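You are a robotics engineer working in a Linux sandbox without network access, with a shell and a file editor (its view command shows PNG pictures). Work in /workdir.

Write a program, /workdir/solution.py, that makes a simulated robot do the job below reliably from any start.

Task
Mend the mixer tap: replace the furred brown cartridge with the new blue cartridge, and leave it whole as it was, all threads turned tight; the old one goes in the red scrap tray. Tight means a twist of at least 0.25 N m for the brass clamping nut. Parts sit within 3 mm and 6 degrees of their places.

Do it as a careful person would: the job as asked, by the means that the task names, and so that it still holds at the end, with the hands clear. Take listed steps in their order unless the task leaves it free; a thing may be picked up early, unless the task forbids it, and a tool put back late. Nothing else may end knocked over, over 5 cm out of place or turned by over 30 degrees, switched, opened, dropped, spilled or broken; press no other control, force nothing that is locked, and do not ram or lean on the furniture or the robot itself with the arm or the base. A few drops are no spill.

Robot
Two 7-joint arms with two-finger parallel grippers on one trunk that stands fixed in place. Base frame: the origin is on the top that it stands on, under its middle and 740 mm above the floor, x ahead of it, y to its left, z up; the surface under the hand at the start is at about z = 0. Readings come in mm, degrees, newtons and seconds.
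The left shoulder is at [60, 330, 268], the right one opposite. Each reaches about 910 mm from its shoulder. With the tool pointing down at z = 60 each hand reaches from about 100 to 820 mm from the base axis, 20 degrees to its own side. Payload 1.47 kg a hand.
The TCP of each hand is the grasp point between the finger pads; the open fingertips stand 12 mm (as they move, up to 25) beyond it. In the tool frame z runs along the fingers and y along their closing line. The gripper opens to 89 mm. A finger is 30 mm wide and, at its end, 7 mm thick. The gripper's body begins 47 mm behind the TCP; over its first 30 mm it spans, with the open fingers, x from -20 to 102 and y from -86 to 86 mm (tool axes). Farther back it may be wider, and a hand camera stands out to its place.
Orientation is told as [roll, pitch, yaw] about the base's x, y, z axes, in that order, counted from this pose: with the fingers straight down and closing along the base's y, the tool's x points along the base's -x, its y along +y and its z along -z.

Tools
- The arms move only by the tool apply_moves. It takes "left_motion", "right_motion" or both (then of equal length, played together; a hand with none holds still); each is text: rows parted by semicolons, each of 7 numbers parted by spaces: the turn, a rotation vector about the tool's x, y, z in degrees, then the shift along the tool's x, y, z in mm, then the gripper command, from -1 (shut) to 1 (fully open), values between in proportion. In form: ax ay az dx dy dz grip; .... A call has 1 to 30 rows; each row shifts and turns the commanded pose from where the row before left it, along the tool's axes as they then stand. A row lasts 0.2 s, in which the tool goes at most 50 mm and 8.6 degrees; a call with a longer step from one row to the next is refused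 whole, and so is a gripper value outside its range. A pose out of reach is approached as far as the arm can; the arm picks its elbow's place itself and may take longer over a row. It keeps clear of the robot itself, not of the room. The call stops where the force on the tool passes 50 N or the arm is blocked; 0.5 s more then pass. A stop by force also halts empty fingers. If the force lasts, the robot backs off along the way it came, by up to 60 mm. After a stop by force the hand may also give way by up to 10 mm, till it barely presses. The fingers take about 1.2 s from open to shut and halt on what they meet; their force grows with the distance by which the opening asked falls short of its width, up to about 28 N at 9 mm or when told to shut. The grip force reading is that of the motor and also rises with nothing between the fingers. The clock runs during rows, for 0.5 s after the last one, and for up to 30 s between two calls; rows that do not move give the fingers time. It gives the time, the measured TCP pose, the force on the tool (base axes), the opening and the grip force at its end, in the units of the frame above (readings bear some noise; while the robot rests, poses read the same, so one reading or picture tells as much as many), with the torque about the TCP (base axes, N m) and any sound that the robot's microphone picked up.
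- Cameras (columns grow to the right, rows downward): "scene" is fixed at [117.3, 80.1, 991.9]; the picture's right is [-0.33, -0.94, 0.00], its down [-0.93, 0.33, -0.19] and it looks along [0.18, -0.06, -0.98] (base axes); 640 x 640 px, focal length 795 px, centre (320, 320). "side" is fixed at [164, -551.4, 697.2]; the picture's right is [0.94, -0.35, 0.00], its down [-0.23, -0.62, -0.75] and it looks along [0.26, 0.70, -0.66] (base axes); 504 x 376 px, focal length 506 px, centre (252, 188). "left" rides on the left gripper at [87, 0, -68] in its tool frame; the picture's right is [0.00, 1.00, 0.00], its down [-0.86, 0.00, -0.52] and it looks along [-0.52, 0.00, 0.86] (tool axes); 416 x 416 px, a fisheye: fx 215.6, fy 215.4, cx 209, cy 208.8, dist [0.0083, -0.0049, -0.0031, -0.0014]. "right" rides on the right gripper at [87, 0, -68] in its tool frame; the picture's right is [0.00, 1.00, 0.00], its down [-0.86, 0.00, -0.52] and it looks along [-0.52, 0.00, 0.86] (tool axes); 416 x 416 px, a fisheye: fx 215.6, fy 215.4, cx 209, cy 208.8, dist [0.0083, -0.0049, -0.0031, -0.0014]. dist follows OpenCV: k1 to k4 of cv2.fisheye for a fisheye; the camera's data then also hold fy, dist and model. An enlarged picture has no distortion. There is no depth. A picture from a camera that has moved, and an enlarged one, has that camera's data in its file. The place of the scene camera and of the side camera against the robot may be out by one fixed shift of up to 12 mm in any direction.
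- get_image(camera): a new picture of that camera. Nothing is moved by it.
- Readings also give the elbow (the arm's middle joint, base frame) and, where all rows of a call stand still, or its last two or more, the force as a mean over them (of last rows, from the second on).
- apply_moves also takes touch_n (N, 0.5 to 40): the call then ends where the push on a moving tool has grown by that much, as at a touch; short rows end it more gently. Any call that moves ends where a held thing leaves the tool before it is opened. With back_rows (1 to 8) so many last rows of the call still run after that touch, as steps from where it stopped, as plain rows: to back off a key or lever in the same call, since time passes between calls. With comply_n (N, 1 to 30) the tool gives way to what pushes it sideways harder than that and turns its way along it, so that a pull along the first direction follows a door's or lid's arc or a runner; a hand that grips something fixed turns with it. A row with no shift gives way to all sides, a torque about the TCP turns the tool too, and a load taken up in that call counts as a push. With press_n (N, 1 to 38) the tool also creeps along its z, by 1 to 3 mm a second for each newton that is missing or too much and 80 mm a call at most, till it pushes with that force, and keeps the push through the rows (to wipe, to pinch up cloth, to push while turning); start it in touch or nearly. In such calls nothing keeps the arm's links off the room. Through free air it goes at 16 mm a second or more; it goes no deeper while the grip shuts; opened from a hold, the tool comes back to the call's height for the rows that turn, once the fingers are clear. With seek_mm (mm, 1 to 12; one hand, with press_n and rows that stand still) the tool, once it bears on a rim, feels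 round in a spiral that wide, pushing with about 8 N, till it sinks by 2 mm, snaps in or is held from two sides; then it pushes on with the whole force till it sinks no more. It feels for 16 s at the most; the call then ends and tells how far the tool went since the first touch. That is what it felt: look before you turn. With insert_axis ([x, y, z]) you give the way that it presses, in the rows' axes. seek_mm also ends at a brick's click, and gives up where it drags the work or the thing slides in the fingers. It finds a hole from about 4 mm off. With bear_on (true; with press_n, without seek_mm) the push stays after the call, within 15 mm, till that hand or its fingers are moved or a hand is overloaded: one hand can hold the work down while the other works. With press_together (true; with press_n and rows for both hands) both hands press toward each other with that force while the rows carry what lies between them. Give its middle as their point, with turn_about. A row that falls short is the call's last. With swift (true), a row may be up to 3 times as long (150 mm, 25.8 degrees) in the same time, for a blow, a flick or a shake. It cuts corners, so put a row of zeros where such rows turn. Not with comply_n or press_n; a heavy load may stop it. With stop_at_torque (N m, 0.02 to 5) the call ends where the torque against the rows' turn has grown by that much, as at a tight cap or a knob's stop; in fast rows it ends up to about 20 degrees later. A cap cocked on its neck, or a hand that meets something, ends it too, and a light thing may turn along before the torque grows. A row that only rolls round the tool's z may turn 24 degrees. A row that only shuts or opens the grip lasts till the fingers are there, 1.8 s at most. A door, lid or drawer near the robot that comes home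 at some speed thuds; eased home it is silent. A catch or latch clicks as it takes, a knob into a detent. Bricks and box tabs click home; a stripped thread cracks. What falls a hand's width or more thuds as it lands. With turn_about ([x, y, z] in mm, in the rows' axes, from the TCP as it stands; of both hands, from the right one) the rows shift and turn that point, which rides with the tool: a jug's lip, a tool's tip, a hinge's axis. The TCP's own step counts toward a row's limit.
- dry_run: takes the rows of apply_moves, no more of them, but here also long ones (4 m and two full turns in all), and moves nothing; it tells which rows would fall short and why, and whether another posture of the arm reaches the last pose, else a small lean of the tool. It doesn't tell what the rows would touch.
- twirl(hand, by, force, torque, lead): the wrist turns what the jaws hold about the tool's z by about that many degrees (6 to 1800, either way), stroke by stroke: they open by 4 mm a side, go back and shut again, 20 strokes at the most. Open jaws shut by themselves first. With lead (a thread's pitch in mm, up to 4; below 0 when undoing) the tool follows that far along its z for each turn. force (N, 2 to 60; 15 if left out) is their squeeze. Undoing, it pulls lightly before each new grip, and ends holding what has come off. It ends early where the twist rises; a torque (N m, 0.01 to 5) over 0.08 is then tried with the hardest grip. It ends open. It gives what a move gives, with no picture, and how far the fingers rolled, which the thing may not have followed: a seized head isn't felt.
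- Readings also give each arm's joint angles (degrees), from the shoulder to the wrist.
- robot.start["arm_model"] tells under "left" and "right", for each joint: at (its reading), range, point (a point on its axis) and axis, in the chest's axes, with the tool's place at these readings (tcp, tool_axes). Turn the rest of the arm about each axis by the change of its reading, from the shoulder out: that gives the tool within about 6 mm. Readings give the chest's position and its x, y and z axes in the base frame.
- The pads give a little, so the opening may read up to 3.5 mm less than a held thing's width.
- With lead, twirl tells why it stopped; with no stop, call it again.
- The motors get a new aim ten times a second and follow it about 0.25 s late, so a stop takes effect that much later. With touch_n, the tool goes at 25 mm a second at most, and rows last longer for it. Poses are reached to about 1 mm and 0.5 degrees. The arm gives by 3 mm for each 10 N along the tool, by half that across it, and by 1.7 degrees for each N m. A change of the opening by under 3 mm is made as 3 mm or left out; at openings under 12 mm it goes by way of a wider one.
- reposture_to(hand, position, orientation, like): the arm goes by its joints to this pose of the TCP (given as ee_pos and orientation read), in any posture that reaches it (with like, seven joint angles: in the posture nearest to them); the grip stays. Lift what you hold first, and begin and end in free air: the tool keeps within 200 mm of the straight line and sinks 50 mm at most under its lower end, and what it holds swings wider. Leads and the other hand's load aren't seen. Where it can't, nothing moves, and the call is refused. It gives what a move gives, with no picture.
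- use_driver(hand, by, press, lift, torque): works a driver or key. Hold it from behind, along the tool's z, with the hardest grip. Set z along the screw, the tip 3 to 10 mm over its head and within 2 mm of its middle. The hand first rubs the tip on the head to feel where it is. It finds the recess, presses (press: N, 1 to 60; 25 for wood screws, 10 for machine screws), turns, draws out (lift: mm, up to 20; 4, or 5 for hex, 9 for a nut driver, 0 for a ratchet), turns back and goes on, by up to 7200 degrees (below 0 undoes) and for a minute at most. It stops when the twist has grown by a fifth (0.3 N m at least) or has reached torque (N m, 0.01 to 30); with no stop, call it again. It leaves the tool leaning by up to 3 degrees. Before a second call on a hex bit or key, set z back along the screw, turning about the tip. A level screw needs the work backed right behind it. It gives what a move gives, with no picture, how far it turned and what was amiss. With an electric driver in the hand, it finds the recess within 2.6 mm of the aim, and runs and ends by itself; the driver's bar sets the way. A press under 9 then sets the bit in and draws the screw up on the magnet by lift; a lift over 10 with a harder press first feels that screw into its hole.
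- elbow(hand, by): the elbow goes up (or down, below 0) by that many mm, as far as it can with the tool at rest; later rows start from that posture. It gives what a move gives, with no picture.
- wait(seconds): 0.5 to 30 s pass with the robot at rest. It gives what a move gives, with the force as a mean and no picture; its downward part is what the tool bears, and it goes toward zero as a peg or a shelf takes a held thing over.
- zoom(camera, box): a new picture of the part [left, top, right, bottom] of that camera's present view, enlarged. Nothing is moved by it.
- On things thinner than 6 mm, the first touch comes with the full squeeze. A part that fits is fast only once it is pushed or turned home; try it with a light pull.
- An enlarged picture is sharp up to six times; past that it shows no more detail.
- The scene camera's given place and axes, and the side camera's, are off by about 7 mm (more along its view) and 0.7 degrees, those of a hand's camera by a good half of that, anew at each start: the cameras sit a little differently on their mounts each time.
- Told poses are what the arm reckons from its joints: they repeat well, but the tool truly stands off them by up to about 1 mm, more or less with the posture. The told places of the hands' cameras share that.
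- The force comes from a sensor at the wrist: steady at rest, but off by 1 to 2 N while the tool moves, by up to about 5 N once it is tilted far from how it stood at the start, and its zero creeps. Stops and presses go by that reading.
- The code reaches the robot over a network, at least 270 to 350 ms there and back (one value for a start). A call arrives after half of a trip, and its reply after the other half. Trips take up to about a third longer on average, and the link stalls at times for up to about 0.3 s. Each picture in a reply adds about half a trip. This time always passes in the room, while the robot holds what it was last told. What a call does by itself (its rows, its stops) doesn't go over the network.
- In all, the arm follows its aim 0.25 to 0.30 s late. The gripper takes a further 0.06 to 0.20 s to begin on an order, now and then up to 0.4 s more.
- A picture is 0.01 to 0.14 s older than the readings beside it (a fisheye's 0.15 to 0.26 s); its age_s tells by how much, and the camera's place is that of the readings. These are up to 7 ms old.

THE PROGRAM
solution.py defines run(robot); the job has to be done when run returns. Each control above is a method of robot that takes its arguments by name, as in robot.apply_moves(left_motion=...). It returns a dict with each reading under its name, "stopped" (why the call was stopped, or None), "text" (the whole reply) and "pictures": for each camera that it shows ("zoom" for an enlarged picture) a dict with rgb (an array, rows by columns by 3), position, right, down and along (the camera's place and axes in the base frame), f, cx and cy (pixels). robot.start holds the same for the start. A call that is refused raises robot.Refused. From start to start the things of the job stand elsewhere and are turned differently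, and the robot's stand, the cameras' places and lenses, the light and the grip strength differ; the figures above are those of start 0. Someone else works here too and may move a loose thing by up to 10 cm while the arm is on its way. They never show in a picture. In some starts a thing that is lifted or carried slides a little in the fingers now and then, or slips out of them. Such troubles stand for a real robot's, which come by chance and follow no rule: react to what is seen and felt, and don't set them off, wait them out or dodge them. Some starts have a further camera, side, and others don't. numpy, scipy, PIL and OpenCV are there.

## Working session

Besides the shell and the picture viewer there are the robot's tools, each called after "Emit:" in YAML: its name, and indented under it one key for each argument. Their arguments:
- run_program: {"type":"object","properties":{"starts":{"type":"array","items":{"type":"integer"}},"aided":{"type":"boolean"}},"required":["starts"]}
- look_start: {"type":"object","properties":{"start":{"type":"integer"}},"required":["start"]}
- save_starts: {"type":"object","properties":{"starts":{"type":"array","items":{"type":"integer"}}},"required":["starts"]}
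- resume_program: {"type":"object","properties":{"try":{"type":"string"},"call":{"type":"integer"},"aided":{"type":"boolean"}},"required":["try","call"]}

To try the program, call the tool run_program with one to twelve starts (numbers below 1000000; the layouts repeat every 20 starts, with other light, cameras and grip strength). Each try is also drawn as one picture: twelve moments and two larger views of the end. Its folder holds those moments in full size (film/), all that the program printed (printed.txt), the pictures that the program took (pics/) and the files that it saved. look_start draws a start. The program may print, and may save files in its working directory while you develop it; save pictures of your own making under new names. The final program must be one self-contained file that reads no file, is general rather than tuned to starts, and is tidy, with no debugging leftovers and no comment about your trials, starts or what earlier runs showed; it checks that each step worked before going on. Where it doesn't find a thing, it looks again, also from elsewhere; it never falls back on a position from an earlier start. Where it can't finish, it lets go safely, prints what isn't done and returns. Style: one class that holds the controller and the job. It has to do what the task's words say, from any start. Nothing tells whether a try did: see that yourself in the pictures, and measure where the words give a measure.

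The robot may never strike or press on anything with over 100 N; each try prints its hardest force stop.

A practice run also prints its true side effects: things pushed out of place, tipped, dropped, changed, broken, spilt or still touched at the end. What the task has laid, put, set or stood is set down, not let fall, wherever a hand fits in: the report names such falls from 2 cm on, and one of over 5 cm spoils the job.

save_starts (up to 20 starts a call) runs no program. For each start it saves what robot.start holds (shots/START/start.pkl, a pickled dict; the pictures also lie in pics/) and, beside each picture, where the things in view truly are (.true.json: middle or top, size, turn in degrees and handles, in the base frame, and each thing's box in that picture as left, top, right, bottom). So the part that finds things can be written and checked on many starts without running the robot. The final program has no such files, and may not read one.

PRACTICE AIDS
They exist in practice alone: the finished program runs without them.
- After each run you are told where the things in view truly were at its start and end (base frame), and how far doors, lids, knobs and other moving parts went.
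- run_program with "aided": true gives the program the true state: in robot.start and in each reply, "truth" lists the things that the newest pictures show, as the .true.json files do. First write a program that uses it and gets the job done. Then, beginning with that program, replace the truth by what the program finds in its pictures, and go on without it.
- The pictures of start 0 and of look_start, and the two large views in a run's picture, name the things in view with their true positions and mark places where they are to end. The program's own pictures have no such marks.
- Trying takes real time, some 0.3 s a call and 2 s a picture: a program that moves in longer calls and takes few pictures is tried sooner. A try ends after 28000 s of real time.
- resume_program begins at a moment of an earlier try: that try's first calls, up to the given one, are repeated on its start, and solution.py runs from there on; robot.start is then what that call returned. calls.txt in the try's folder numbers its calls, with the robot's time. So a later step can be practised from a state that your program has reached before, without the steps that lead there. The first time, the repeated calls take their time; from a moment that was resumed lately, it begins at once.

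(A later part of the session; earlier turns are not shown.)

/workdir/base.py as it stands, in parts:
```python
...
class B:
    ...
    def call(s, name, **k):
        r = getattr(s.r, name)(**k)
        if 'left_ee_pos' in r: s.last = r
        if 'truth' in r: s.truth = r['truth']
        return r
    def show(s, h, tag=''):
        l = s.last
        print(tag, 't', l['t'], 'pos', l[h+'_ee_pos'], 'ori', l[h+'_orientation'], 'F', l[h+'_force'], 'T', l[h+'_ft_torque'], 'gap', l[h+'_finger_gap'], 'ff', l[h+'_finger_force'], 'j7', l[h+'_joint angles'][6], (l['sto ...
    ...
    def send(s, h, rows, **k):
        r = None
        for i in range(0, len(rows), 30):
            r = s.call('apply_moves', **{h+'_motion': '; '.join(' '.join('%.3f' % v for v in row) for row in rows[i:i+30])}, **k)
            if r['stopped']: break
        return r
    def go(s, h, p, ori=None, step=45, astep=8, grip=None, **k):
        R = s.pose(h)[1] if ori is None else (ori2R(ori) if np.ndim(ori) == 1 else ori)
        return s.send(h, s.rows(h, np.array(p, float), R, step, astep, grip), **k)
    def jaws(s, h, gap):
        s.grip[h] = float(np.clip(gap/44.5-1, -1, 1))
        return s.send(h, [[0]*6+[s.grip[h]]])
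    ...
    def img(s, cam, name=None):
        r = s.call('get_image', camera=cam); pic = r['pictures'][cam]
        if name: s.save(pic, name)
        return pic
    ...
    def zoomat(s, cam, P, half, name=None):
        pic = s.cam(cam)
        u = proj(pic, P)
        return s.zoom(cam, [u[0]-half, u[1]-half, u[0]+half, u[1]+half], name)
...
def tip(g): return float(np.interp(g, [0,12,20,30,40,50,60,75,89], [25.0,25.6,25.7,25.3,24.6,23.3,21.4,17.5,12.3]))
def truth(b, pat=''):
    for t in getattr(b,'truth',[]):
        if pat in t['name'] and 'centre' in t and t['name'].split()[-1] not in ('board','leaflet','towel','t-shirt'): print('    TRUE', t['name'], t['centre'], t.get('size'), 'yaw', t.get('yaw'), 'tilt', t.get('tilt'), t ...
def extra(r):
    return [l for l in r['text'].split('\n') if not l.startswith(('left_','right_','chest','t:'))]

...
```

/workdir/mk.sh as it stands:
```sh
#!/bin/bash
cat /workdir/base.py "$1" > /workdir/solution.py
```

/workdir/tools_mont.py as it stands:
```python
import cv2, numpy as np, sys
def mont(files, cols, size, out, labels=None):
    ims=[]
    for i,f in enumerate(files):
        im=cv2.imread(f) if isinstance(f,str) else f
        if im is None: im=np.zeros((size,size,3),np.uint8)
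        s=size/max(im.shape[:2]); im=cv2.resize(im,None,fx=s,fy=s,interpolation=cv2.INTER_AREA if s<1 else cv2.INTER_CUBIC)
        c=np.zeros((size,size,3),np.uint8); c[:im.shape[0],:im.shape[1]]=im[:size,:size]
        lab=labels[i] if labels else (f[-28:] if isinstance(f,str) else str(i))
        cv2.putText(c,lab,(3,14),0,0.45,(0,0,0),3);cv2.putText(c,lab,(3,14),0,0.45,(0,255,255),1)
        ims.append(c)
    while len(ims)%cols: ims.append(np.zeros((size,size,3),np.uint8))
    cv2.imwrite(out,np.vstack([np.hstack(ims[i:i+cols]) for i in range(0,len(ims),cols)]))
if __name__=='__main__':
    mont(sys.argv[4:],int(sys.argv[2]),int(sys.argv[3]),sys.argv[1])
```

Emit:
resume_program:
  try: "runs/009_start0"
  call: 118
  aided: true

```text
start 0: the program ran to its end; ended at 328 s after 51 calls; force stops 0; side effects: none; picture: runs/010_start0/film.png
truly, at the start (base frame, mm): new blue cartridge middle [232.0, -4.0, 49.0], turned 57.0 degrees; yellow limit ring middle [305.0, 135.0, 129.0], turned -90.0 degrees; chrome dome cover middle [305.0, 135.0, 102.0], turned -90.0 degrees; chrome tap lever middle [276.0, 135.0, 152.0], turned -90.0 degrees; black lever cap middle [305.0, 135.0, 169.0], turned -90.0 degrees; red scrap tray top [231.0, -95.0, 14.0], turned 168.0 degrees; red scrap tray middle [231.0, -95.0, 25.0], turned 168.0 degrees; tap body middle [281.0, 135.0, 52.0], turned -90.0 degrees; tap service board middle [340.0, 135.0, 5.0], turned -90.0 degrees; tap leaflet middle [605.0, 80.0, 133.0], turned -87.0 degrees
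truly, at the end (base frame, mm): new blue cartridge middle [232.0, -4.0, 49.0], turned 58.0 degrees; yellow limit ring middle [331.0, 250.0, 16.0], turned -90.0 degrees; brass clamping nut middle [290.0, 340.0, 25.0], turned -90.0 degrees; chrome dome cover middle [400.0, 419.0, 30.0], turned -90.0 degrees; chrome tap lever middle [391.0, 330.0, 26.0], turned -90.0 degrees; black lever cap middle [260.0, 250.0, 17.0], turned -90.0 degrees; furred brown cartridge middle [230.0, -95.0, 53.0], turned -90.0 degrees; red scrap tray top [231.0, -95.0, 14.0], turned 168.0 degrees; red scrap tray middle [231.0, -95.0, 25.0], turned 168.0 degrees; tap body middle [281.0, 135.0, 52.0], turned -90.0 degrees; tap service board middle [340.0, 135.0, 5.0], turned -90.0 degrees; orange towel middle [342.0, -320.0, 23.0], its own corners [[318.0, -364.0, 3.0], [451.0, -435.0, 11.0], [455.0, -369.0, 25.0], [205.0, -308.0, 3.0]], 26% lying open; tap leaflet middle [605.0, 80.0, 133.0], turned -87.0 degrees
put t 259.5 pos [290.2, 339.5, 41.1] ori [0.0, -0.1, 60.0] F [-0.2, -0.1, -0.4] T [0.01, -0.02, 0.0] gap 42.3 ff 27.6 j7 -99.5 stopped in row 6 (left hand): the force on the tool changed by as much as was asked; the c 
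["stopped in row 6 (left hand): the force on the tool changed by as much as was asked; the commanded pose now lies on the row's line, as far along as the tool got"]
    TRUE brass clamping nut [290.0, 340.0, 25.0] [43.0, 49.0, 29.0] yaw -90.0 tilt 0 [10.0, 39.0]
old at t 281.9 pos [305.1, 134.6, 144.0] ori [0.1, 0.0, 0.0] F [0.0, -0.3, 0.2] T [0.05, -0.01, 0.0] gap 38.3 ff 0.1 j7 -130.2  
old grip t 283.6 pos [304.9, 134.8, 143.6] ori [0.1, 0.0, 0.1] F [-0.2, -0.1, 0.2] T [0.03, -0.03, 0.0] gap 20.9 ff 28.0 j7 -130.2  
pull t 285.4 pos [304.7, 134.8, 145.6] ori [0.1, 0.0, 0.1] F [-0.3, -0.2, -0.1] T [0.04, -0.05, -0.01] gap 20.9 ff 27.7 j7 -130.2  
[]
pull t 287.1 pos [305.4, 134.9, 147.6] ori [0.1, 0.0, 0.1] F [-0.1, -0.4, -0.4] T [0.07, -0.03, -0.01] gap 20.9 ff 27.9 j7 -130.3  
[]
pull t 288.8 pos [305.3, 135.0, 149.3] ori [0.1, 0.0, 0.1] F [-0.2, -0.2, -0.1] T [0.04, -0.04, -0.01] gap 20.9 ff 27.6 j7 -130.2  
[]
pull t 290.4 pos [305.2, 135.0, 152.5] ori [0.1, 0.0, 0.1] F [-0.3, -0.5, -0.1] T [0.08, -0.04, 0.0] gap 20.9 ff 27.8 j7 -130.2  
[]
    TRUE furred brown cartridge [303.0, 135.0, 122.0] [30.0, 33.0, 78.0] yaw -90.0 tilt 0 [83.0, 161.0]
put t 303.0 pos [230.8, -95.6, 83.8] ori [0.0, 0.0, 0.0] F [-0.3, -0.5, 0.3] T [0.04, -0.07, 0.01] gap 20.9 ff 28.1 j7 -113.7 stopped in row 6 (left hand): the force on the tool changed by as much as was asked; the c 
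["stopped in row 6 (left hand): the force on the tool changed by as much as was asked; the commanded pose now lies on the row's line, as far along as the tool got"]
    TRUE furred brown cartridge [230.0, -95.0, 53.0] [30.0, 33.0, 78.0] yaw -90.0 tilt 0 [14.0, 93.0]
```

```bash
cd /workdir; R=runs/010_start0; tail -3 $R/calls.txt; python3 tools_mont.py v/a.png 4 480 $R/{nut_held,nut_held_z,nut_down,c_pre,c_z,c_z2,old_held2,old_down,n_pre,n_z,n_z2,n_z3,new_pre,new_z,new_z2}.png
```

```text
167 322.0 s zoom
168 327.6 s apply_moves
169 328.0 s zoom
```

View /workdir/v/a.png

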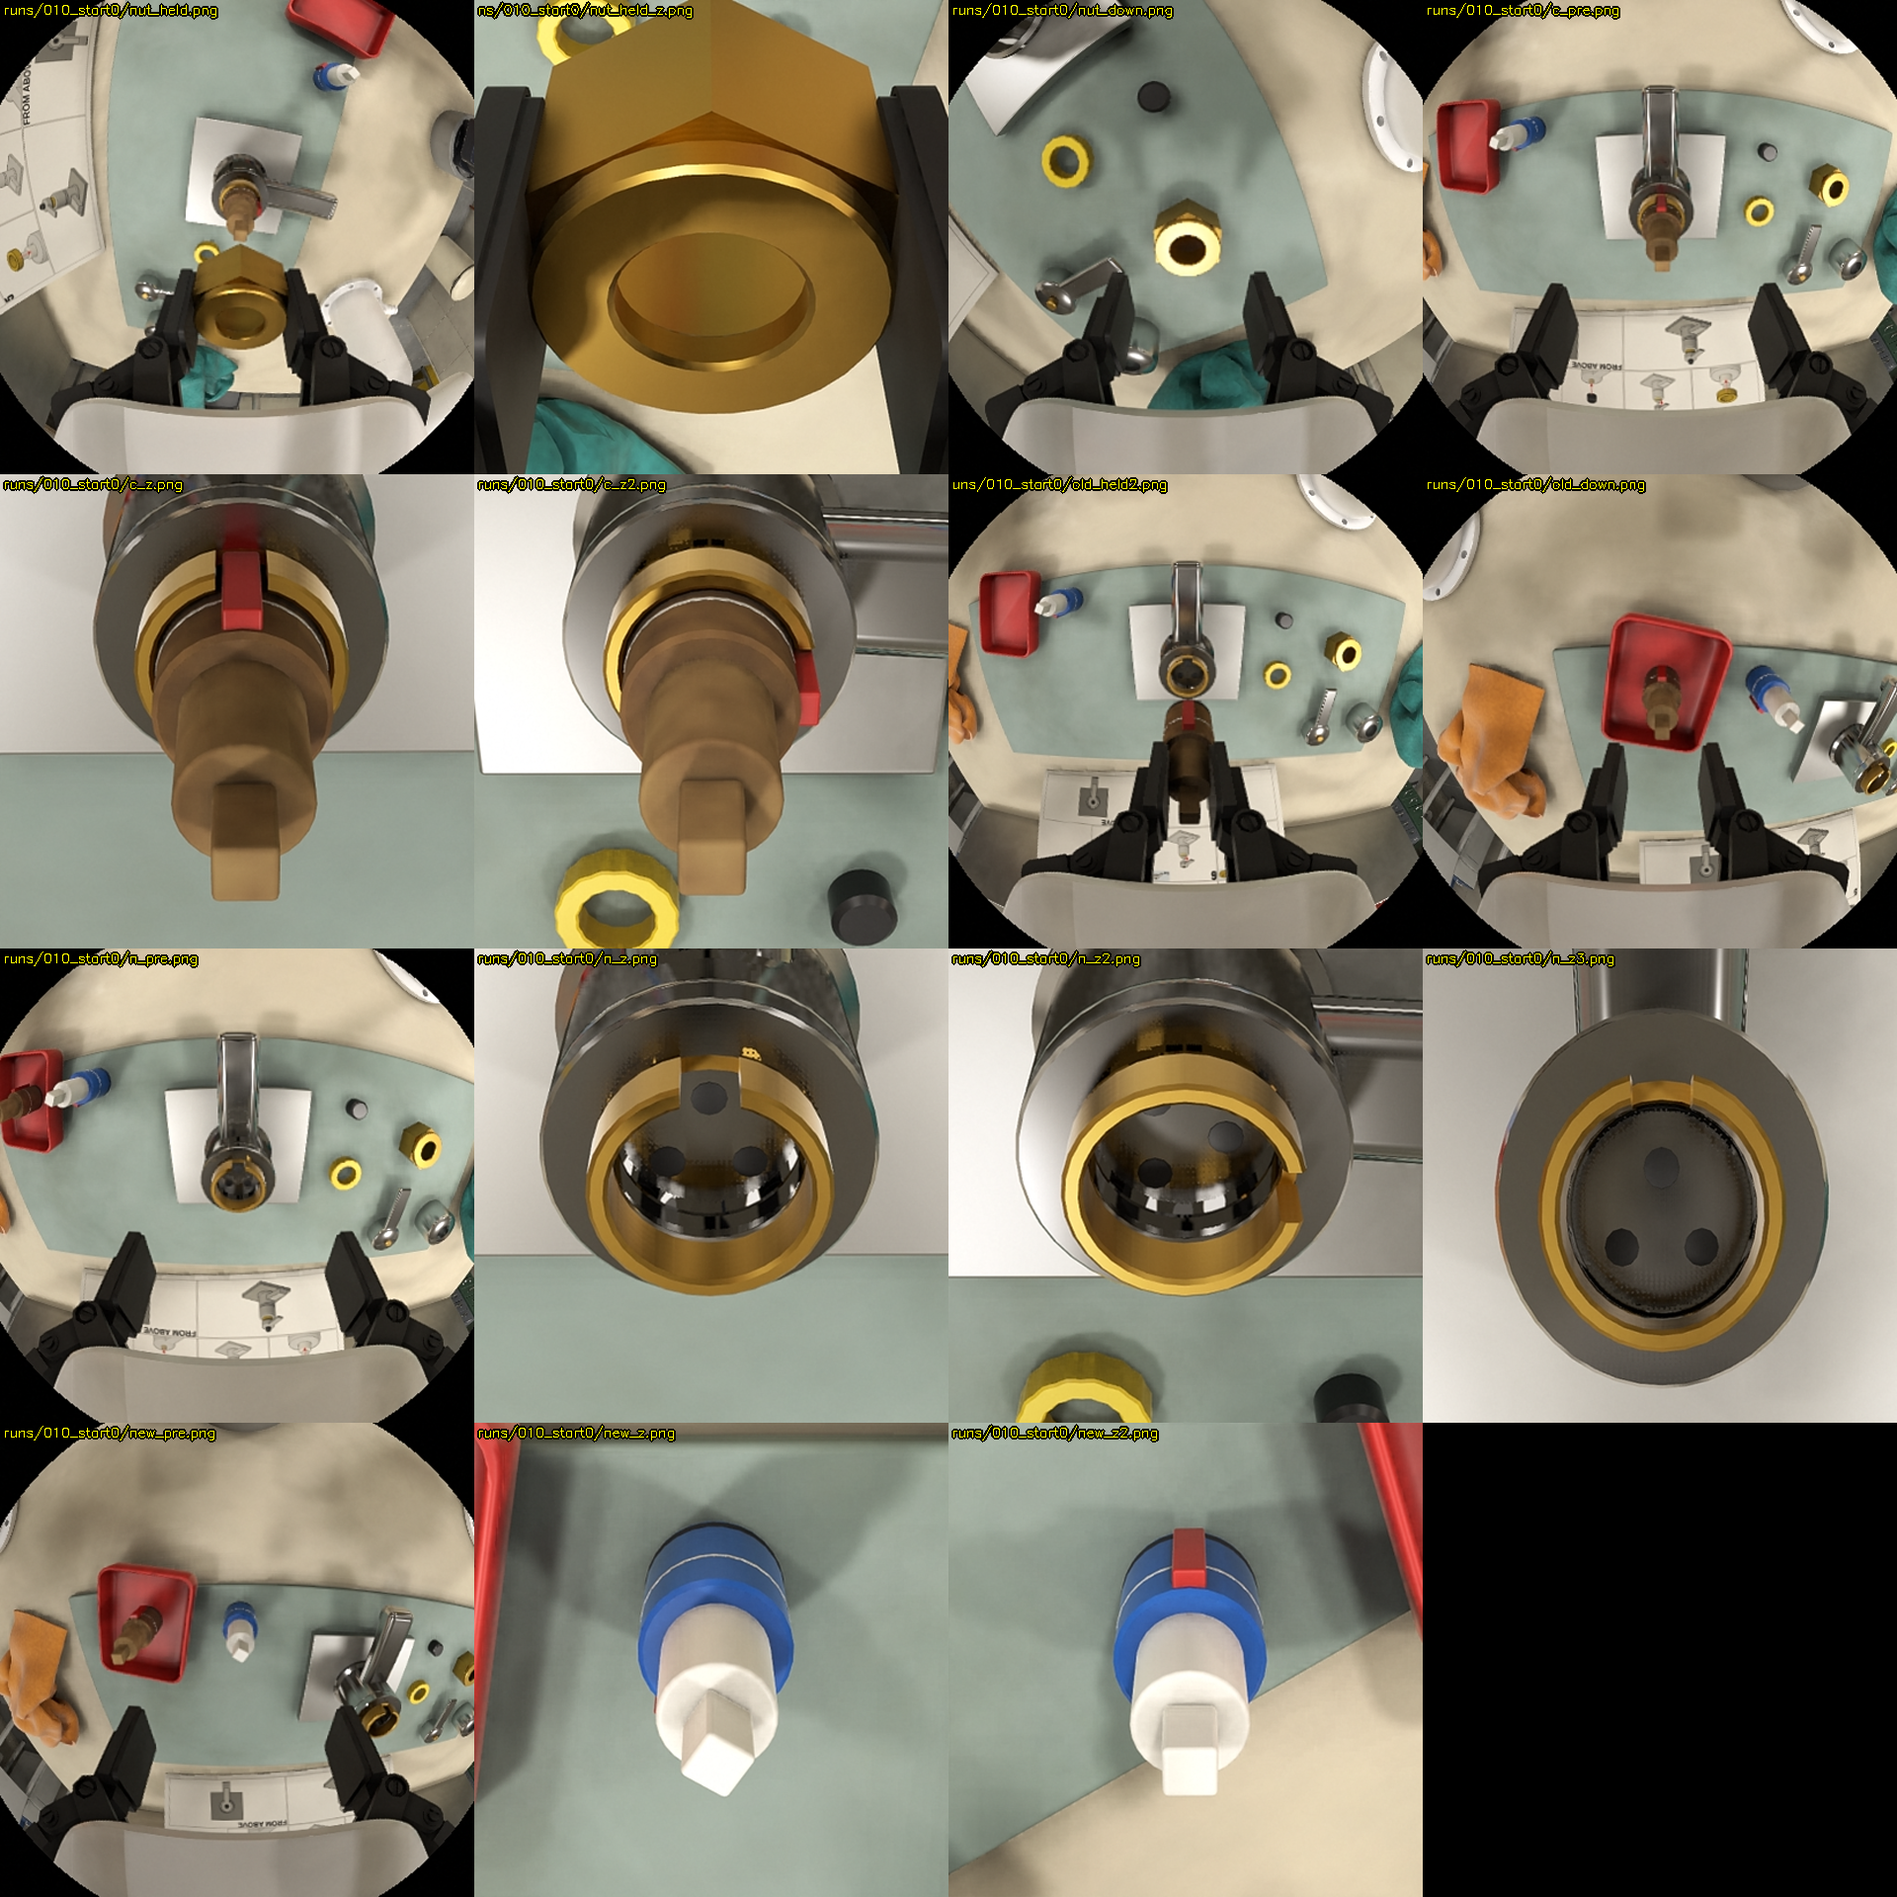

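```bash
cd /workdir; cat > e9.py <<'E'
def get(b,name):
    for t in b.truth:
        if name in t['name'] and 'centre' in t: return t
def run(robot):
    b = B(robot); h='left'; T=np.array([305,135.])
    b.img(h); t=get(b,'blue'); k=np.radians(t['yaw']-90); P=np.array(t['centre'][:2])-1.7*np.array([np.cos(k),np.sin(k)])
    O=[0,0,t['yaw']+90]
    b.go(h,[*P,170],O,grip=-0.1); b.go(h,[*P,54+tip(21)],O,step=15); b.go(h,[*P,54+tip(21)],O); b.jaws(h,0); b.show(h,'grip')
    b.go(h,[*P,200]); b.img(h,'new_held'); truth(b,'blue')
    b.go(h,[*T,200],[0,0,0]); b.go(h,[*T,170],[0,0,0],step=10); b.go(h,[*T,170],[0,0,0]); b.show(h); b.img(h,'new_over'); truth(b,'blue')
    b.zoomat(h,[*T,100],45,'new_over_z')
    b.go(h,[*T,138],[0,0,0],step=1.5,touch_n=4); b.show(h,'ins'); b.img(h,'new_in'); truth(b,'blue')
    b.send(h,[[0]*6+[-1]]*5,press_n=10); b.show(h,'press'); print(extra(b.last))
    b.jaws(h,40); b.img(h); truth(b,'blue')
    b.go(h,[*T,230]); 
    N=[290.2,339.5]; O=[0,0,60]
    b.go(h,[*N,200],O,grip=0.4); b.go(h,[*N,41.1],O,step=20); b.go(h,[*N,41.1],O); b.jaws(h,0); b.show(h,'grip nut')
    b.go(h,[*N,210]); b.go(h,[*T,210],[0,0,175]); b.go(h,[*T,210],[0,0,-60]);b.go(h,[*T,190],[0,0,-60]); b.show(h); b.img(h,'nut_over'); truth(b,'nut')
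    b.go(h,[*T,110],[0,0,-60],step=2,touch_n=4); b.show(h,'nut down'); b.img(h,'nut_on'); truth(b,'nut')
E
./mk.sh e9.py
```

```text
(no output)
```

Emit:
resume_program:
  try: "runs/010_start0"
  call: 168
  aided: true

```text
start 0: the program ran to its end; ended at 383 s after 31 calls; force stops 0; side effects: mt nut is still touched; picture: runs/011_start0/film.png
truly, at the start (base frame, mm): new blue cartridge middle [232.0, -4.0, 49.0], turned 57.0 degrees; yellow limit ring middle [305.0, 135.0, 129.0], turned -90.0 degrees; chrome dome cover middle [305.0, 135.0, 102.0], turned -90.0 degrees; chrome tap lever middle [276.0, 135.0, 152.0], turned -90.0 degrees; black lever cap middle [305.0, 135.0, 169.0], turned -90.0 degrees; red scrap tray top [231.0, -95.0, 14.0], turned 168.0 degrees; red scrap tray middle [231.0, -95.0, 25.0], turned 168.0 degrees; tap body middle [281.0, 135.0, 52.0], turned -90.0 degrees; tap service board middle [340.0, 135.0, 5.0], turned -90.0 degrees; tap leaflet middle [605.0, 80.0, 133.0], turned -87.0 degrees
truly, at the end (base frame, mm): new blue cartridge middle [303.0, 135.0, 113.0], turned -91.0 degrees; yellow limit ring middle [331.0, 250.0, 16.0], turned -90.0 degrees; brass clamping nut middle [305.0, 135.0, 105.0], turned 150.0 degrees; chrome dome cover middle [400.0, 419.0, 30.0], turned -90.0 degrees; chrome tap lever middle [391.0, 330.0, 26.0], turned -90.0 degrees; black lever cap middle [260.0, 250.0, 17.0], turned -90.0 degrees; furred brown cartridge middle [230.0, -95.0, 53.0], turned -90.0 degrees; red scrap tray top [231.0, -95.0, 14.0], turned 168.0 degrees; tap body middle [281.0, 135.0, 52.0], turned -90.0 degrees; tap service board middle [340.0, 135.0, 5.0], turned -90.0 degrees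; red scrap tray middle [231.0, -95.0, 25.0], turned 168.0 degrees; tap leaflet middle [605.0, 80.0, 133.0], turned -87.0 degrees; orange towel middle [342.0, -320.0, 23.0], its own corners [[318.0, -364.0, 3.0], [451.0, -435.0, 11.0], [455.0, -369.0, 25.0], [205.0, -308.0, 3.0]], 26% lying open
grip t 334.7 pos [230.3, -3.1, 80.6] ori [-0.1, -0.1, 148.1] F [-0.5, 0.0, 0.6] T [0.0, -0.03, 0.01] gap 20.9 ff 27.4 j7 30.5  
    TRUE new blue cartridge [232.0, -4.0, 168.0] [30.0, 33.0, 78.0] yaw 57.0 tilt 0 [129.0, 207.0]
 t 344.1 pos [304.8, 135.4, 169.7] ori [0.0, -0.1, 0.1] F [-0.4, -0.1, -0.1] T [0.02, -0.04, 0.0] gap 20.9 ff 27.5 j7 -126.6  
    TRUE new blue cartridge [301.0, 136.0, 138.0] [30.0, 33.0, 78.0] yaw -91.0 tilt 0 [99.0, 178.0]
ins t 348.1 pos [305.3, 134.9, 163.8] ori [-0.2, -0.3, -0.3] F [0.9, -0.6, 0.6] T [-0.04, -0.14, 0.01] gap 20.9 ff 27.4 j7 -127.0 stopped in row 8 (left hand): the force on the tool changed by as much as was asked; the c 
    TRUE new blue cartridge [302.0, 135.0, 133.0] [30.0, 33.0, 78.0] yaw -91.0 tilt 0 [93.0, 172.0]
press t 350.5 pos [305.9, 134.9, 152.4] ori [-0.1, -0.1, -0.3] F [2.6, -0.7, 1.0] T [-0.02, -0.19, 0.01] gap 20.9 ff 27.9 j7 -127.3  
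["left joints allow a turn about the tool's z of: [80.0, -360.0]"]
    TRUE new blue cartridge [303.0, 135.0, 113.0] [30.0, 33.0, 78.0] yaw -91.0 tilt 0 [74.0, 153.0]
grip nut t 362.1 pos [290.2, 339.7, 40.8] ori [-0.5, -0.3, 59.6] F [-0.1, -0.2, 0.6] T [0.04, -0.02, 0.01] gap 42.9 ff 27.6 j7 -95.8  
 t 373.1 pos [304.8, 135.7, 189.5] ori [-0.1, 0.0, -60.1] F [-0.3, 0.0, -0.5] T [0.02, -0.01, 0.0] gap 42.9 ff 27.5 j7 135.8  
    TRUE brass clamping nut [304.0, 136.0, 173.0] [43.0, 49.0, 29.0] yaw 150.0 tilt 0 [158.0, 188.0]
nut down t 382.5 pos [305.2, 135.2, 121.4] ori [0.0, 0.0, -60.1] F [2.8, 0.5, -1.2] T [-0.09, 0.23, 0.04] gap 42.9 ff 28.3 j7 136.2 stopped in row 6 (left hand): the force on the tool changed by as much as was asked; the c 
    TRUE brass clamping nut [305.0, 135.0, 105.0] [43.0, 49.0, 29.0] yaw 150.0 tilt 0 [90.0, 120.0]
```

```bash
cd /workdir; tail -3 runs/011_start0/calls.txt; cat > e10.py <<'E'
def run(robot):
    b = B(robot); h='left'; T=np.array([305,135.])
    b.grip[h]=-1
    for k in range(6):
        if k: b.jaws(h,0); b.show(h,'grip')
        done=False; tot=0
        for i in range(5):
            y0=b.last['left_orientation'][2]
            r=b.send(h,[[0,0,7.5,0,0,0,-1]]*8+[[0,0,0,0,0,0,-1]]*2,press_n=4,stop_at_torque=0.3); b.show(h,'turn'); 
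            tot+=(y0-b.last['left_orientation'][2])%360
            if r['stopped']: print(extra(r)); done=True; break
        b.img(h); truth(b,'nut')
        if done: break
        b.jaws(h,64)
        b.send(h,[[0,0,-20,0,0,0,b.grip[h]]]*15); b.show(h)
    for i in range(6):
        b.send(h,[[0,0,1.5,0,0,0,-1]]*1+[[0,0,0,0,0,0,-1]]*3); b.show(h,'tighten'); b.img(h); truth(b,'nut')
        if abs(b.last['left_ft_torque'][2])>0.5: break
E
./mk.sh e10.py
```

```text
197 380.4 s apply_moves
198 382.5 s apply_moves
199 382.8 s get_image
```

Emit:
resume_program:
  try: "runs/011_start0"
  call: 198
  aided: true

```text
start 0: the program ran to its end; ended at 468 s after 38 calls; force stops 0; side effects: mt nut is still touched; picture: runs/012_start0/film.png
truly, at the start (base frame, mm): new blue cartridge middle [232.0, -4.0, 49.0], turned 57.0 degrees; yellow limit ring middle [305.0, 135.0, 129.0], turned -90.0 degrees; chrome dome cover middle [305.0, 135.0, 102.0], turned -90.0 degrees; chrome tap lever middle [276.0, 135.0, 152.0], turned -90.0 degrees; black lever cap middle [305.0, 135.0, 169.0], turned -90.0 degrees; red scrap tray top [231.0, -95.0, 14.0], turned 168.0 degrees; red scrap tray middle [231.0, -95.0, 25.0], turned 168.0 degrees; tap body middle [281.0, 135.0, 52.0], turned -90.0 degrees; tap service board middle [340.0, 135.0, 5.0], turned -90.0 degrees; tap leaflet middle [605.0, 80.0, 133.0], turned -87.0 degrees
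truly, at the end (base frame, mm): new blue cartridge middle [303.0, 135.0, 113.0], turned -91.0 degrees; yellow limit ring middle [331.0, 250.0, 16.0], turned -90.0 degrees; brass clamping nut middle [305.0, 135.0, 100.0], turned 132.0 degrees; chrome tap lever middle [391.0, 331.0, 26.0], turned -90.0 degrees; black lever cap middle [260.0, 250.0, 17.0], turned -90.0 degrees; furred brown cartridge middle [230.0, -95.0, 53.0], turned -90.0 degrees; red scrap tray top [231.0, -95.0, 14.0], turned 168.0 degrees; tap body middle [281.0, 135.0, 52.0], turned -90.0 degrees; tap service board middle [340.0, 135.0, 5.0], turned -90.0 degrees; red scrap tray middle [231.0, -95.0, 25.0], turned 168.0 degrees; tap leaflet middle [605.0, 80.0, 133.0], turned -87.0 degrees; orange towel middle [342.0, -320.0, 23.0], its own corners [[318.0, -364.0, 3.0], [451.0, -435.0, 11.0], [455.0, -369.0, 25.0], [205.0, -308.0, 3.0]], 26% lying open
42.3 ff 27.8 j7 84.4  
turn t 433.6 pos [305.9, 134.8, 116.5] ori [-0.1, 0.3, 180.0] F [3.3, -0.9, 0.6] T [-0.08, -0.1, 0.04] gap 42.3 ff 27.5 j7 29.6  
turn t 436.5 pos [305.7, 134.3, 116.3] ori [-0.1, 0.2, 120.1] F [0.1, -2.3, 4.8] T [0.15, -0.04, 0.0] gap 42.3 ff 27.5 j7 -26.2  
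turn t 439.4 pos [305.2, 134.4, 116.1] ori [-0.2, 0.1, 60.1] F [-1.1, -1.6, 3.3] T [-0.21, -0.02, 0.01] gap 42.3 ff 27.1 j7 -82.2  
turn t 442.3 pos [305.0, 135.1, 115.7] ori [-0.1, 0.0, 0.0] F [-1.5, -2.0, 3.6] T [-0.23, 0.03, 0.04] gap 42.3 ff 27.2 j7 -138.5  
    TRUE brass clamping nut [305.0, 135.0, 101.0] [43.0, 49.0, 29.0] yaw -30.0 tilt 0 [87.0, 116.0]
 t 448.2 pos [305.0, 135.7, 114.0] ori [0.0, -0.1, -59.6] F [-0.4, 0.0, 0.4] T [0.01, -0.05, 0.01] gap 64.1 ff 0.1 j7 139.0  
grip t 450.5 pos [305.0, 135.4, 114.2] ori [0.1, 0.1, -59.8] F [-0.4, -0.3, 0.4] T [0.03, -0.03, 0.05] gap 42.3 ff 27.5 j7 139.1  
turn t 453.4 pos [305.5, 135.4, 113.9] ori [0.0, 0.2, -119.9] F [-1.2, 1.3, 5.2] T [0.16, -0.33, 0.0] gap 42.3 ff 27.4 j7 85.1  
turn t 456.3 pos [305.8, 134.8, 113.8] ori [0.0, 0.2, -179.8] F [-0.6, 0.6, 5.4] T [-0.11, -0.22, -0.03] gap 42.3 ff 26.9 j7 30.0  
turn t 459.1 pos [305.5, 134.4, 113.5] ori [-0.1, 0.2, 120.0] F [-0.1, -2.2, 5.1] T [0.15, -0.04, 0.06] gap 42.3 ff 27.9 j7 -26.0  
turn t 460.7 pos [305.3, 134.4, 113.4] ori [-0.2, 0.2, 104.4] F [0.7, -0.2, 0.9] T [0.1, -0.18, -0.5] gap 42.3 ff 27.2 j7 -40.5 stopped in row 4 (left hand): the torque grew by the amount asked; the commanded pose is n 
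["left joints allow a turn about the tool's z of: [190.0, -260.0]", 'stopped in row 4 (left hand): the torque grew by the amount asked; the commanded pose is now the measured one']
    TRUE brass clamping nut [305.0, 135.0, 100.0] [43.0, 49.0, 29.0] yaw 135.0 tilt 0 [86.0, 115.0]
tighten t 462.9 pos [305.4, 134.4, 113.4] ori [-0.2, 0.2, 104.5] F [-0.6, -0.7, 0.1] T [0.11, -0.13, 0.37] gap 42.3 ff 27.5 j7 -40.5  
    TRUE brass clamping nut [305.0, 135.0, 100.0] [43.0, 49.0, 29.0] yaw 135.0 tilt 0 [86.0, 115.0]
tighten t 465.1 pos [305.3, 134.4, 113.4] ori [-0.2, 0.3, 103.1] F [-0.4, 0.1, 0.5] T [-0.09, 0.06, 0.45] gap 42.3 ff 27.6 j7 -41.9  
    TRUE brass clamping nut [305.0, 135.0, 100.0] [43.0, 49.0, 29.0] yaw 133.0 tilt 0 [86.0, 115.0]
tighten t 467.3 pos [305.3, 134.4, 113.4] ori [-0.1, 0.3, 101.7] F [-0.6, 0.2, 0.7] T [0.01, -0.03, 0.69] gap 42.9 ff 27.4 j7 -43.2  
    TRUE brass clamping nut [305.0, 135.0, 100.0] [43.0, 49.0, 29.0] yaw 132.0 tilt 0 [86.0, 115.0]
```

```bash
cd /workdir; head -32 runs/012_start0/printed.txt | cut -c1-200; tail -3 runs/012_start0/calls.txt
```

```text
turn t 385.3 pos [305.4, 135.2, 121.0] ori [0.2, 0.5, -120.0] F [2.4, 1.1, 2.8] T [0.02, 0.01, 0.02] gap 42.3 ff 28.2 j7 83.5  
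turn t 388.2 pos [306.0, 134.7, 120.9] ori [0.0, 0.4, -179.9] F [2.1, 0.5, 2.1] T [-0.08, -0.23, 0.02] gap 42.3 ff 26.8 j7 28.6  
turn t 391.2 pos [305.8, 134.3, 120.7] ori [-0.2, 0.3, 120.2] F [1.5, -2.4, 2.0] T [-0.3, -0.12, 0.02] gap 42.3 ff 27.5 j7 -26.8  
turn t 394.0 pos [305.0, 134.4, 120.2] ori [-0.2, 0.2, 60.0] F [-1.9, -0.9, 6.0] T [-0.24, 0.07, 0.03] gap 42.3 ff 27.5 j7 -83.0  
turn t 396.9 pos [304.8, 134.9, 120.0] ori [-0.2, 0.0, 0.0] F [0.3, -3.2, 0.7] T [-0.26, 0.07, 0.03] gap 42.9 ff 27.1 j7 -139.0  
    TRUE brass clamping nut [305.0, 135.0, 104.0] [43.0, 49.0, 29.0] yaw -150.0 tilt 0 [89.0, 118.0]
 t 402.8 pos [305.2, 135.8, 118.8] ori [0.0, 0.1, -59.6] F [-0.7, 0.2, 0.0] T [-0.03, -0.09, 0.01] gap 64.1 ff 0.1 j7 137.9  
grip t 405.1 pos [305.2, 135.4, 118.9] ori [-0.1, 0.1, -59.7] F [-0.7, -0.1, 0.4] T [0.01, -0.07, 0.0] gap 42.3 ff 27.8 j7 137.7  
turn t 407.9 pos [305.9, 135.7, 118.9] ori [0.0, 0.2, -120.0] F [0.8, 0.8, 4.8] T [0.07, -0.03, 0.03] gap 42.3 ff 27.7 j7 84.0  
turn t 410.8 pos [306.2, 134.8, 118.5] ori [-0.1, 0.3, -179.9] F [0.7, 0.7, 4.3] T [-0.04, -0.24, 0.01] gap 42.3 ff 27.9 j7 29.3  
turn t 413.7 pos [305.8, 134.1, 118.4] ori [-0.1, 0.2, 120.0] F [-1.1, -1.3, 4.9] T [-0.28, -0.18, 0.04] gap 42.3 ff 27.2 j7 -26.6  
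turn t 416.6 pos [305.1, 133.9, 118.2] ori [-0.2, 0.0, 60.3] F [-1.9, -1.9, 3.2] T [-0.19, 0.02, 0.04] gap 42.3 ff 27.4 j7 -82.2  
turn t 419.5 pos [304.7, 134.8, 117.6] ori [-0.1, -0.1, -0.2] F [-1.4, -1.3, 3.9] T [-0.23, 0.11, -0.03] gap 42.3 ff 27.3 j7 -138.8  
    TRUE brass clamping nut [305.0, 135.0, 102.0] [43.0, 49.0, 29.0] yaw -90.0 tilt 0 [88.0, 117.0]
 t 425.6 pos [305.2, 135.3, 117.1] ori [0.1, 0.1, -59.6] F [-0.3, 0.0, 0.2] T [0.01, -0.05, 0.01] gap 64.1 ff 0.1 j7 138.7  
grip t 427.8 pos [305.3, 135.2, 117.2] ori [0.0, 0.1, -59.9] F [-0.5, 0.0, 0.4] T [0.08, -0.09, 0.0] gap 42.3 ff 27.4 j7 138.4  
turn t 430.7 pos [305.7, 135.2, 116.7] ori [0.0, 0.2, -120.2] F [-0.2, 0.1, 4.2] T [0.15, -0.08, 0.03] gap 42.3 ff 27.8 j7 84.4  
turn t 433.6 pos [305.9, 134.8, 116.5] ori [-0.1, 0.3, 180.0] F [3.3, -0.9, 0.6] T [-0.08, -0.1, 0.04] gap 42.3 ff 27.5 j7 29.6  
turn t 436.5 pos [305.7, 134.3, 116.3] ori [-0.1, 0.2, 120.1] F [0.1, -2.3, 4.8] T [0.15, -0.04, 0.0] gap 42.3 ff 27.5 j7 -26.2  
turn t 439.4 pos [305.2, 134.4, 116.1] ori [-0.2, 0.1, 60.1] F [-1.1, -1.6, 3.3] T [-0.21, -0.02, 0.01] gap 42.3 ff 27.1 j7 -82.2  
turn t 442.3 pos [305.0, 135.1, 115.7] ori [-0.1, 0.0, 0.0] F [-1.5, -2.0, 3.6] T [-0.23, 0.03, 0.04] gap 42.3 ff 27.2 j7 -138.5  
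    TRUE brass clamping nut [305.0, 135.0, 101.0] [43.0, 49.0, 29.0] yaw -30.0 tilt 0 [87.0, 116.0]
 t 448.2 pos [305.0, 135.7, 114.0] ori [0.0, -0.1, -59.6] F [-0.4, 0.0, 0.4] T [0.01, -0.05, 0.01] gap 64.1 ff 0.1 j7 139.0  
grip t 450.5 pos [305.0, 135.4, 114.2] ori [0.1, 0.1, -59.8] F [-0.4, -0.3, 0.4] T [0.03, -0.03, 0.05] gap 42.3 ff 27.5 j7 139.1  
turn t 453.4 pos [305.5, 135.4, 113.9] ori [0.0, 0.2, -119.9] F [-1.2, 1.3, 5.2] T [0.16, -0.33, 0.0] gap 42.3 ff 27.4 j7 85.1  
turn t 456.3 pos [305.8, 134.8, 113.8] ori [0.0, 0.2, -179.8] F [-0.6, 0.6, 5.4] T [-0.11, -0.22, -0.03] gap 42.3 ff 26.9 j7 30.0  
turn t 459.1 pos [305.5, 134.4, 113.5] ori [-0.1, 0.2, 120.0] F [-0.1, -2.2, 5.1] T [0.15, -0.04, 0.06] gap 42.3 ff 27.9 j7 -26.0  
turn t 460.7 pos [305.3, 134.4, 113.4] ori [-0.2, 0.2, 104.4] F [0.7, -0.2, 0.9] T [0.1, -0.18, -0.5] gap 42.3 ff 27.2 j7 -40.5 stopped in row 4 (left hand): the torque grew by the amount asked; the c
["left joints allow a turn about the tool's z of: [190.0, -260.0]", 'stopped in row 4 (left hand): the torque grew by the amount asked; the commanded pose is now the measured one']
    TRUE brass clamping nut [305.0, 135.0, 100.0] [43.0, 49.0, 29.0] yaw 135.0 tilt 0 [86.0, 115.0]
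tighten t 462.9 pos [305.4, 134.4, 113.4] ori [-0.2, 0.2, 104.5] F [-0.6, -0.7, 0.1] T [0.11, -0.13, 0.37] gap 42.3 ff 27.5 j7 -40.5  
    TRUE brass clamping nut [305.0, 135.0, 100.0] [43.0, 49.0, 29.0] yaw 135.0 tilt 0 [86.0, 115.0]
234 465.5 s get_image
235 467.3 s apply_moves
236 467.7 s get_image
```

```bash
cd /workdir; cat > e11.py <<'E'
def get(b,name):
    for t in b.truth:
        if name in t['name'] and 'centre' in t: return t
def run(robot):
    b = B(robot); h='left'; T=np.array([305,135.]); O=[0,0,0]
    b.grip[h]=-1
    for i in range(3):
        b.call('wait',seconds=1); b.show(h,'wait')
    b.jaws(h,64); b.show(h); b.go(h,[*T,230])
    for name,P,zt,w,zseat,f in (('dome',[400.3,419.4],49.3,55,121.2,20),('ring',[330.5,249.8],37.4,36,150,3),('lever',[419.6,330.4],39,42,165.7,25),('cap',[260.5,249.9],38.6,19,190.8,15)):
        b.go(h,[*P,230],O,grip=(w+16)/44.5-1); b.go(h,[*P,zt+10],O,step=25); b.go(h,[*P,zt],O,step=5); b.jaws(h,0); b.show(h,name+' grip')
        b.go(h,[*P,240]); b.go(h,[*T,240],O); b.go(h,[*T,205 if name!='cap' else 210],O,step=10); b.go(h,[*T,205],O); b.show(h,'over'); b.img(h,name+'_over'); truth(b,name)
        b.go(h,[*T,zseat-3],O,step=2.5,touch_n=3); b.show(h,'touch'); b.img(h); truth(b,name)
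        for k in range(2):
            r=b.send(h,[[0]*6+[-1]]*8,press_n=f*(k+1)/2); b.show(h,'press'); print(extra(r)[1:]); b.img(h); truth(b,name)
        b.jaws(h,w+16); b.go(h,[*T,230]); b.img(h,name+'_done'); truth(b,name)
E
./mk.sh e11.py
```

```text
(no output)
```

Emit:
resume_program:
  try: "runs/012_start0"
  call: 235
  aided: true

```text
start 0: the program ran to its end; ended at 600 s after 78 calls; force stops 0; side effects: none; picture: runs/013_start0/film.png
truly, at the start (base frame, mm): new blue cartridge middle [232.0, -4.0, 49.0], turned 57.0 degrees; yellow limit ring middle [305.0, 135.0, 129.0], turned -90.0 degrees; chrome dome cover middle [305.0, 135.0, 102.0], turned -90.0 degrees; chrome tap lever middle [276.0, 135.0, 152.0], turned -90.0 degrees; black lever cap middle [305.0, 135.0, 169.0], turned -90.0 degrees; red scrap tray top [231.0, -95.0, 14.0], turned 168.0 degrees; red scrap tray middle [231.0, -95.0, 25.0], turned 168.0 degrees; tap body middle [281.0, 135.0, 52.0], turned -90.0 degrees; tap service board middle [340.0, 135.0, 5.0], turned -90.0 degrees; tap leaflet middle [605.0, 80.0, 133.0], turned -87.0 degrees
truly, at the end (base frame, mm): new blue cartridge middle [303.0, 135.0, 113.0], turned -91.0 degrees; yellow limit ring middle [306.0, 135.0, 129.0], turned -90.0 degrees; brass clamping nut middle [305.0, 135.0, 100.0], turned 132.0 degrees; chrome dome cover middle [305.0, 135.0, 102.0], turned -90.0 degrees; chrome tap lever middle [277.0, 135.0, 152.0], turned -90.0 degrees; black lever cap middle [305.0, 135.0, 169.0], turned -90.0 degrees; furred brown cartridge middle [230.0, -95.0, 53.0], turned -90.0 degrees; red scrap tray top [231.0, -95.0, 14.0], turned 168.0 degrees; tap body middle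 [282.0, 135.0, 52.0], turned -90.0 degrees; tap service board middle [340.0, 135.0, 5.0], turned -90.0 degrees; red scrap tray middle [231.0, -95.0, 25.0], turned 168.0 degrees; tap leaflet middle [605.0, 80.0, 133.0], turned -87.0 degrees; orange towel middle [342.0, -320.0, 23.0], its own corners [[318.0, -364.0, 3.0], [451.0, -435.0, 11.0], [455.0, -369.0, 25.0], [205.0, -308.0, 3.0]], 26% lying open
[-0.4, -0.2, 0.8] T [0.06, -0.09, 0.0] gap 41.5 ff 28.1 j7 -129.6 stopped in row 18 (left hand): the force on the tool changed by as much as was asked; the  
    TRUE chrome tap lever [277.0, 135.0, 153.0] [42.0, 99.0, 31.0] yaw -90.0 tilt 0 [138.0, 169.0]
    TRUE black lever cap [260.0, 250.0, 17.0] [19.0, 19.0, 14.0] yaw -90.0 tilt 0 [10.0, 24.0]
press t 566.3 pos [305.8, 134.5, 166.9] ori [0.1, -0.1, 0.0] F [-2.8, 3.7, 12.9] T [0.13, 0.0, -0.01] gap 41.5 ff 28.0 j7 -129.6  
[]
    TRUE chrome tap lever [277.0, 135.0, 153.0] [42.0, 99.0, 31.0] yaw -90.0 tilt 0 [138.0, 169.0]
    TRUE black lever cap [260.0, 250.0, 17.0] [19.0, 19.0, 14.0] yaw -90.0 tilt 0 [10.0, 24.0]
press t 569.3 pos [306.0, 134.8, 163.1] ori [0.1, -0.2, 0.1] F [-6.2, 7.6, 22.3] T [0.17, 0.02, 0.02] gap 41.5 ff 28.1 j7 -129.5  ['heard: snap']
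['heard: snap']
    TRUE chrome tap lever [276.0, 135.0, 152.0] [42.0, 99.0, 31.0] yaw -90.0 tilt 0 [137.0, 168.0]
    TRUE black lever cap [260.0, 250.0, 17.0] [19.0, 19.0, 14.0] yaw -90.0 tilt 0 [10.0, 24.0]
    TRUE chrome tap lever [276.0, 135.0, 152.0] [42.0, 99.0, 31.0] yaw -90.0 tilt 0 [137.0, 168.0]
    TRUE black lever cap [260.0, 250.0, 17.0] [19.0, 19.0, 14.0] yaw -90.0 tilt 0 [10.0, 24.0]
cap grip t 580.6 pos [260.9, 250.2, 38.3] ori [0.0, -0.2, 0.1] F [-0.5, -0.3, 0.0] T [0.05, -0.07, 0.01] gap 18.8 ff 27.8 j7 -134.3  
over t 586.7 pos [305.3, 134.7, 204.3] ori [0.1, 0.3, 0.2] F [-0.4, -0.1, 0.1] T [0.01, -0.06, 0.01] gap 18.8 ff 27.9 j7 -129.8  
    TRUE black lever cap [304.0, 135.0, 184.0] [19.0, 19.0, 14.0] yaw -90.0 tilt 1 [176.0, 191.0]
touch t 589.7 pos [305.8, 134.5, 191.1] ori [0.0, -0.1, 0.2] F [-0.7, 0.3, 1.0] T [0.04, -0.07, 0.0] gap 18.8 ff 28.3 j7 -129.7 stopped in row 7 (left hand): the force on the tool changed by as much as was asked; the c 
    TRUE black lever cap [305.0, 135.0, 170.0] [19.0, 19.0, 14.0] yaw -90.0 tilt 0 [163.0, 177.0]
press t 592.8 pos [306.1, 134.3, 190.8] ori [-0.1, -0.1, 0.2] F [-3.4, 3.0, 8.9] T [0.12, 0.04, 0.01] gap 18.8 ff 27.6 j7 -129.7  
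[]
    TRUE black lever cap [305.0, 134.0, 170.0] [19.0, 19.0, 14.0] yaw -90.0 tilt 0 [163.0, 177.0]
press t 595.7 pos [305.8, 134.8, 189.6] ori [0.0, -0.1, 0.2] F [-6.7, 5.8, 15.8] T [0.17, 0.11, 0.01] gap 18.8 ff 28.3 j7 -129.8  ['heard: snap']
['heard: snap']
    TRUE black lever cap [305.0, 135.0, 169.0] [19.0, 19.0, 14.0] yaw -90.0 tilt 0 [162.0, 176.0]
    TRUE black lever cap [305.0, 135.0, 169.0] [19.0, 19.0, 14.0] yaw -90.0 tilt 0 [162.0, 176.0]
```

```bash
cd /workdir; head -36 runs/013_start0/printed.txt | cut -c1-180; R=runs/013_start0;  python3 tools_mont.py v/a.png 4 480 $R/{dome,ring,lever,cap}_over.png $R/{dome,ring,lever,cap}_done.png
```

```text
wait t 469.2 pos [305.3, 134.6, 113.3] ori [-0.1, 0.3, 101.4] F [1.6, -1.3, 0.4] T [0.17, -0.02, 0.38] gap 42.9 ff 27.3 j7 -43.5  
wait t 471.0 pos [305.4, 134.6, 113.3] ori [-0.1, 0.2, 101.3] F [0.1, -0.7, 0.3] T [-0.21, -0.39, 0.15] gap 42.9 ff 27.6 j7 -43.6  
wait t 472.9 pos [305.4, 134.6, 113.3] ori [-0.1, 0.2, 101.2] F [-2.7, 1.4, 3.5] T [0.1, 0.08, 0.26] gap 42.9 ff 27.4 j7 -43.7  
 t 474.4 pos [305.3, 134.6, 113.2] ori [-0.1, 0.2, 100.7] F [-0.5, 0.1, 0.3] T [0.0, -0.08, 0.0] gap 64.1 ff 0.1 j7 -44.1  
dome grip t 485.3 pos [400.0, 419.6, 50.1] ori [0.0, -0.3, -0.1] F [-0.5, -0.2, 0.3] T [0.04, -0.07, 0.0] gap 54.8 ff 26.5 j7 -162.0  
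over t 494.0 pos [304.6, 135.6, 205.1] ori [0.2, 0.3, -0.1] F [-0.5, -0.1, -0.2] T [0.03, -0.06, 0.01] gap 54.8 ff 26.9 j7 -130.0  
    TRUE chrome dome cover [305.0, 136.0, 185.0] [55.0, 55.0, 40.0] yaw -90.0 tilt 1 [164.0, 206.0]
touch t 503.1 pos [305.0, 135.5, 123.7] ori [-0.5, 0.0, 0.0] F [-0.8, 0.2, 0.7] T [0.0, -0.07, 0.01] gap 54.8 ff 27.0 j7 -131.1 stopped in row 4 (left hand): the force on the tool 
    TRUE chrome dome cover [305.0, 135.0, 104.0] [55.0, 55.0, 40.0] yaw -90.0 tilt 1 [83.0, 124.0]
press t 506.1 pos [305.2, 134.7, 123.6] ori [-0.3, 0.0, -0.1] F [-4.5, 3.2, 10.4] T [0.18, -0.01, 0.01] gap 54.8 ff 26.5 j7 -131.0  
[]
    TRUE chrome dome cover [305.0, 135.0, 103.0] [55.0, 55.0, 40.0] yaw -90.0 tilt 0 [83.0, 124.0]
press t 509.2 pos [305.1, 135.0, 120.8] ori [-0.3, 0.0, 0.0] F [-7.7, 6.8, 19.2] T [0.2, 0.03, 0.01] gap 54.8 ff 27.5 j7 -131.1  ['heard: snap']
['heard: snap']
    TRUE chrome dome cover [305.0, 135.0, 102.0] [55.0, 55.0, 40.0] yaw -90.0 tilt 0 [82.0, 123.0]
    TRUE chrome dome cover [305.0, 135.0, 102.0] [55.0, 55.0, 40.0] yaw -90.0 tilt 0 [82.0, 123.0]
ring grip t 520.6 pos [330.8, 249.9, 38.1] ori [0.2, -0.1, 0.1] F [-0.5, 0.2, 0.1] T [-0.02, -0.06, 0.0] gap 36.0 ff 28.3 j7 -145.0  
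over t 527.2 pos [305.2, 135.2, 205.5] ori [0.3, -0.1, 0.0] F [-0.4, -0.1, -0.1] T [0.03, -0.04, 0.0] gap 36.0 ff 27.6 j7 -129.9  
    TRUE yellow limit ring [306.0, 135.0, 183.0] [36.0, 36.0, 12.0] yaw -90.0 tilt 0 [177.0, 189.0]
touch t 533.5 pos [305.1, 134.7, 150.9] ori [0.3, -0.1, 0.0] F [-0.5, 0.1, 0.7] T [0.01, -0.04, 0.01] gap 36.0 ff 27.7 j7 -130.3 stopped in row 24 (left hand): the force on the too
    TRUE yellow limit ring [306.0, 135.0, 129.0] [36.0, 36.0, 12.0] yaw -90.0 tilt 0 [123.0, 135.0]
press t 536.5 pos [305.2, 134.6, 150.9] ori [0.2, -0.1, 0.0] F [-1.2, 0.7, 2.6] T [-0.03, -0.04, 0.01] gap 36.0 ff 28.2 j7 -130.3  
[]
    TRUE yellow limit ring [306.0, 135.0, 129.0] [36.0, 36.0, 12.0] yaw -90.0 tilt 0 [123.0, 135.0]
press t 539.5 pos [305.2, 134.6, 150.9] ori [0.2, -0.1, 0.0] F [-1.4, 0.8, 3.0] T [-0.01, -0.03, 0.01] gap 36.0 ff 27.9 j7 -130.3  
[]
    TRUE yellow limit ring [306.0, 135.0, 129.0] [36.0, 36.0, 12.0] yaw -90.0 tilt 0 [123.0, 135.0]
    TRUE yellow limit ring [306.0, 135.0, 129.0] [36.0, 36.0, 12.0] yaw -90.0 tilt 0 [123.0, 135.0]
lever grip t 551.1 pos [419.9, 330.4, 39.0] ori [0.1, 0.0, 0.0] F [-0.9, 0.1, 0.8] T [0.01, -0.06, 0.0] gap 41.5 ff 27.7 j7 -167.6  
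over t 558.3 pos [305.7, 134.7, 205.6] ori [0.3, 0.1, 0.0] F [-0.3, -0.3, -0.8] T [0.04, -0.06, 0.0] gap 41.5 ff 28.3 j7 -129.4  
    TRUE chrome tap lever [277.0, 135.0, 192.0] [42.0, 99.0, 31.0] yaw -90.0 tilt 0 [176.0, 207.0]
    TRUE black lever cap [260.0, 250.0, 17.0] [19.0, 19.0, 14.0] yaw -90.0 tilt 0 [10.0, 24.0]
touch t 563.3 pos [305.7, 134.6, 167.1] ori [0.3, 0.1, 0.0] F [-0.4, -0.2, 0.8] T [0.06, -0.09, 0.0] gap 41.5 ff 28.1 j7 -129.6 stopped in row 18 (left hand): the force on the tool
    TRUE chrome tap lever [277.0, 135.0, 153.0] [42.0, 99.0, 31.0] yaw -90.0 tilt 0 [138.0, 169.0]
    TRUE black lever cap [260.0, 250.0, 17.0] [19.0, 19.0, 14.0] yaw -90.0 tilt 0 [10.0, 24.0]
press t 566.3 pos [305.8, 134.5, 166.9] ori [0.1, -0.1, 0.0] F [-2.8, 3.7, 12.9] T [0.13, 0.0, -0.01] gap 41.5 ff 28.0 j7 -129.6  
```

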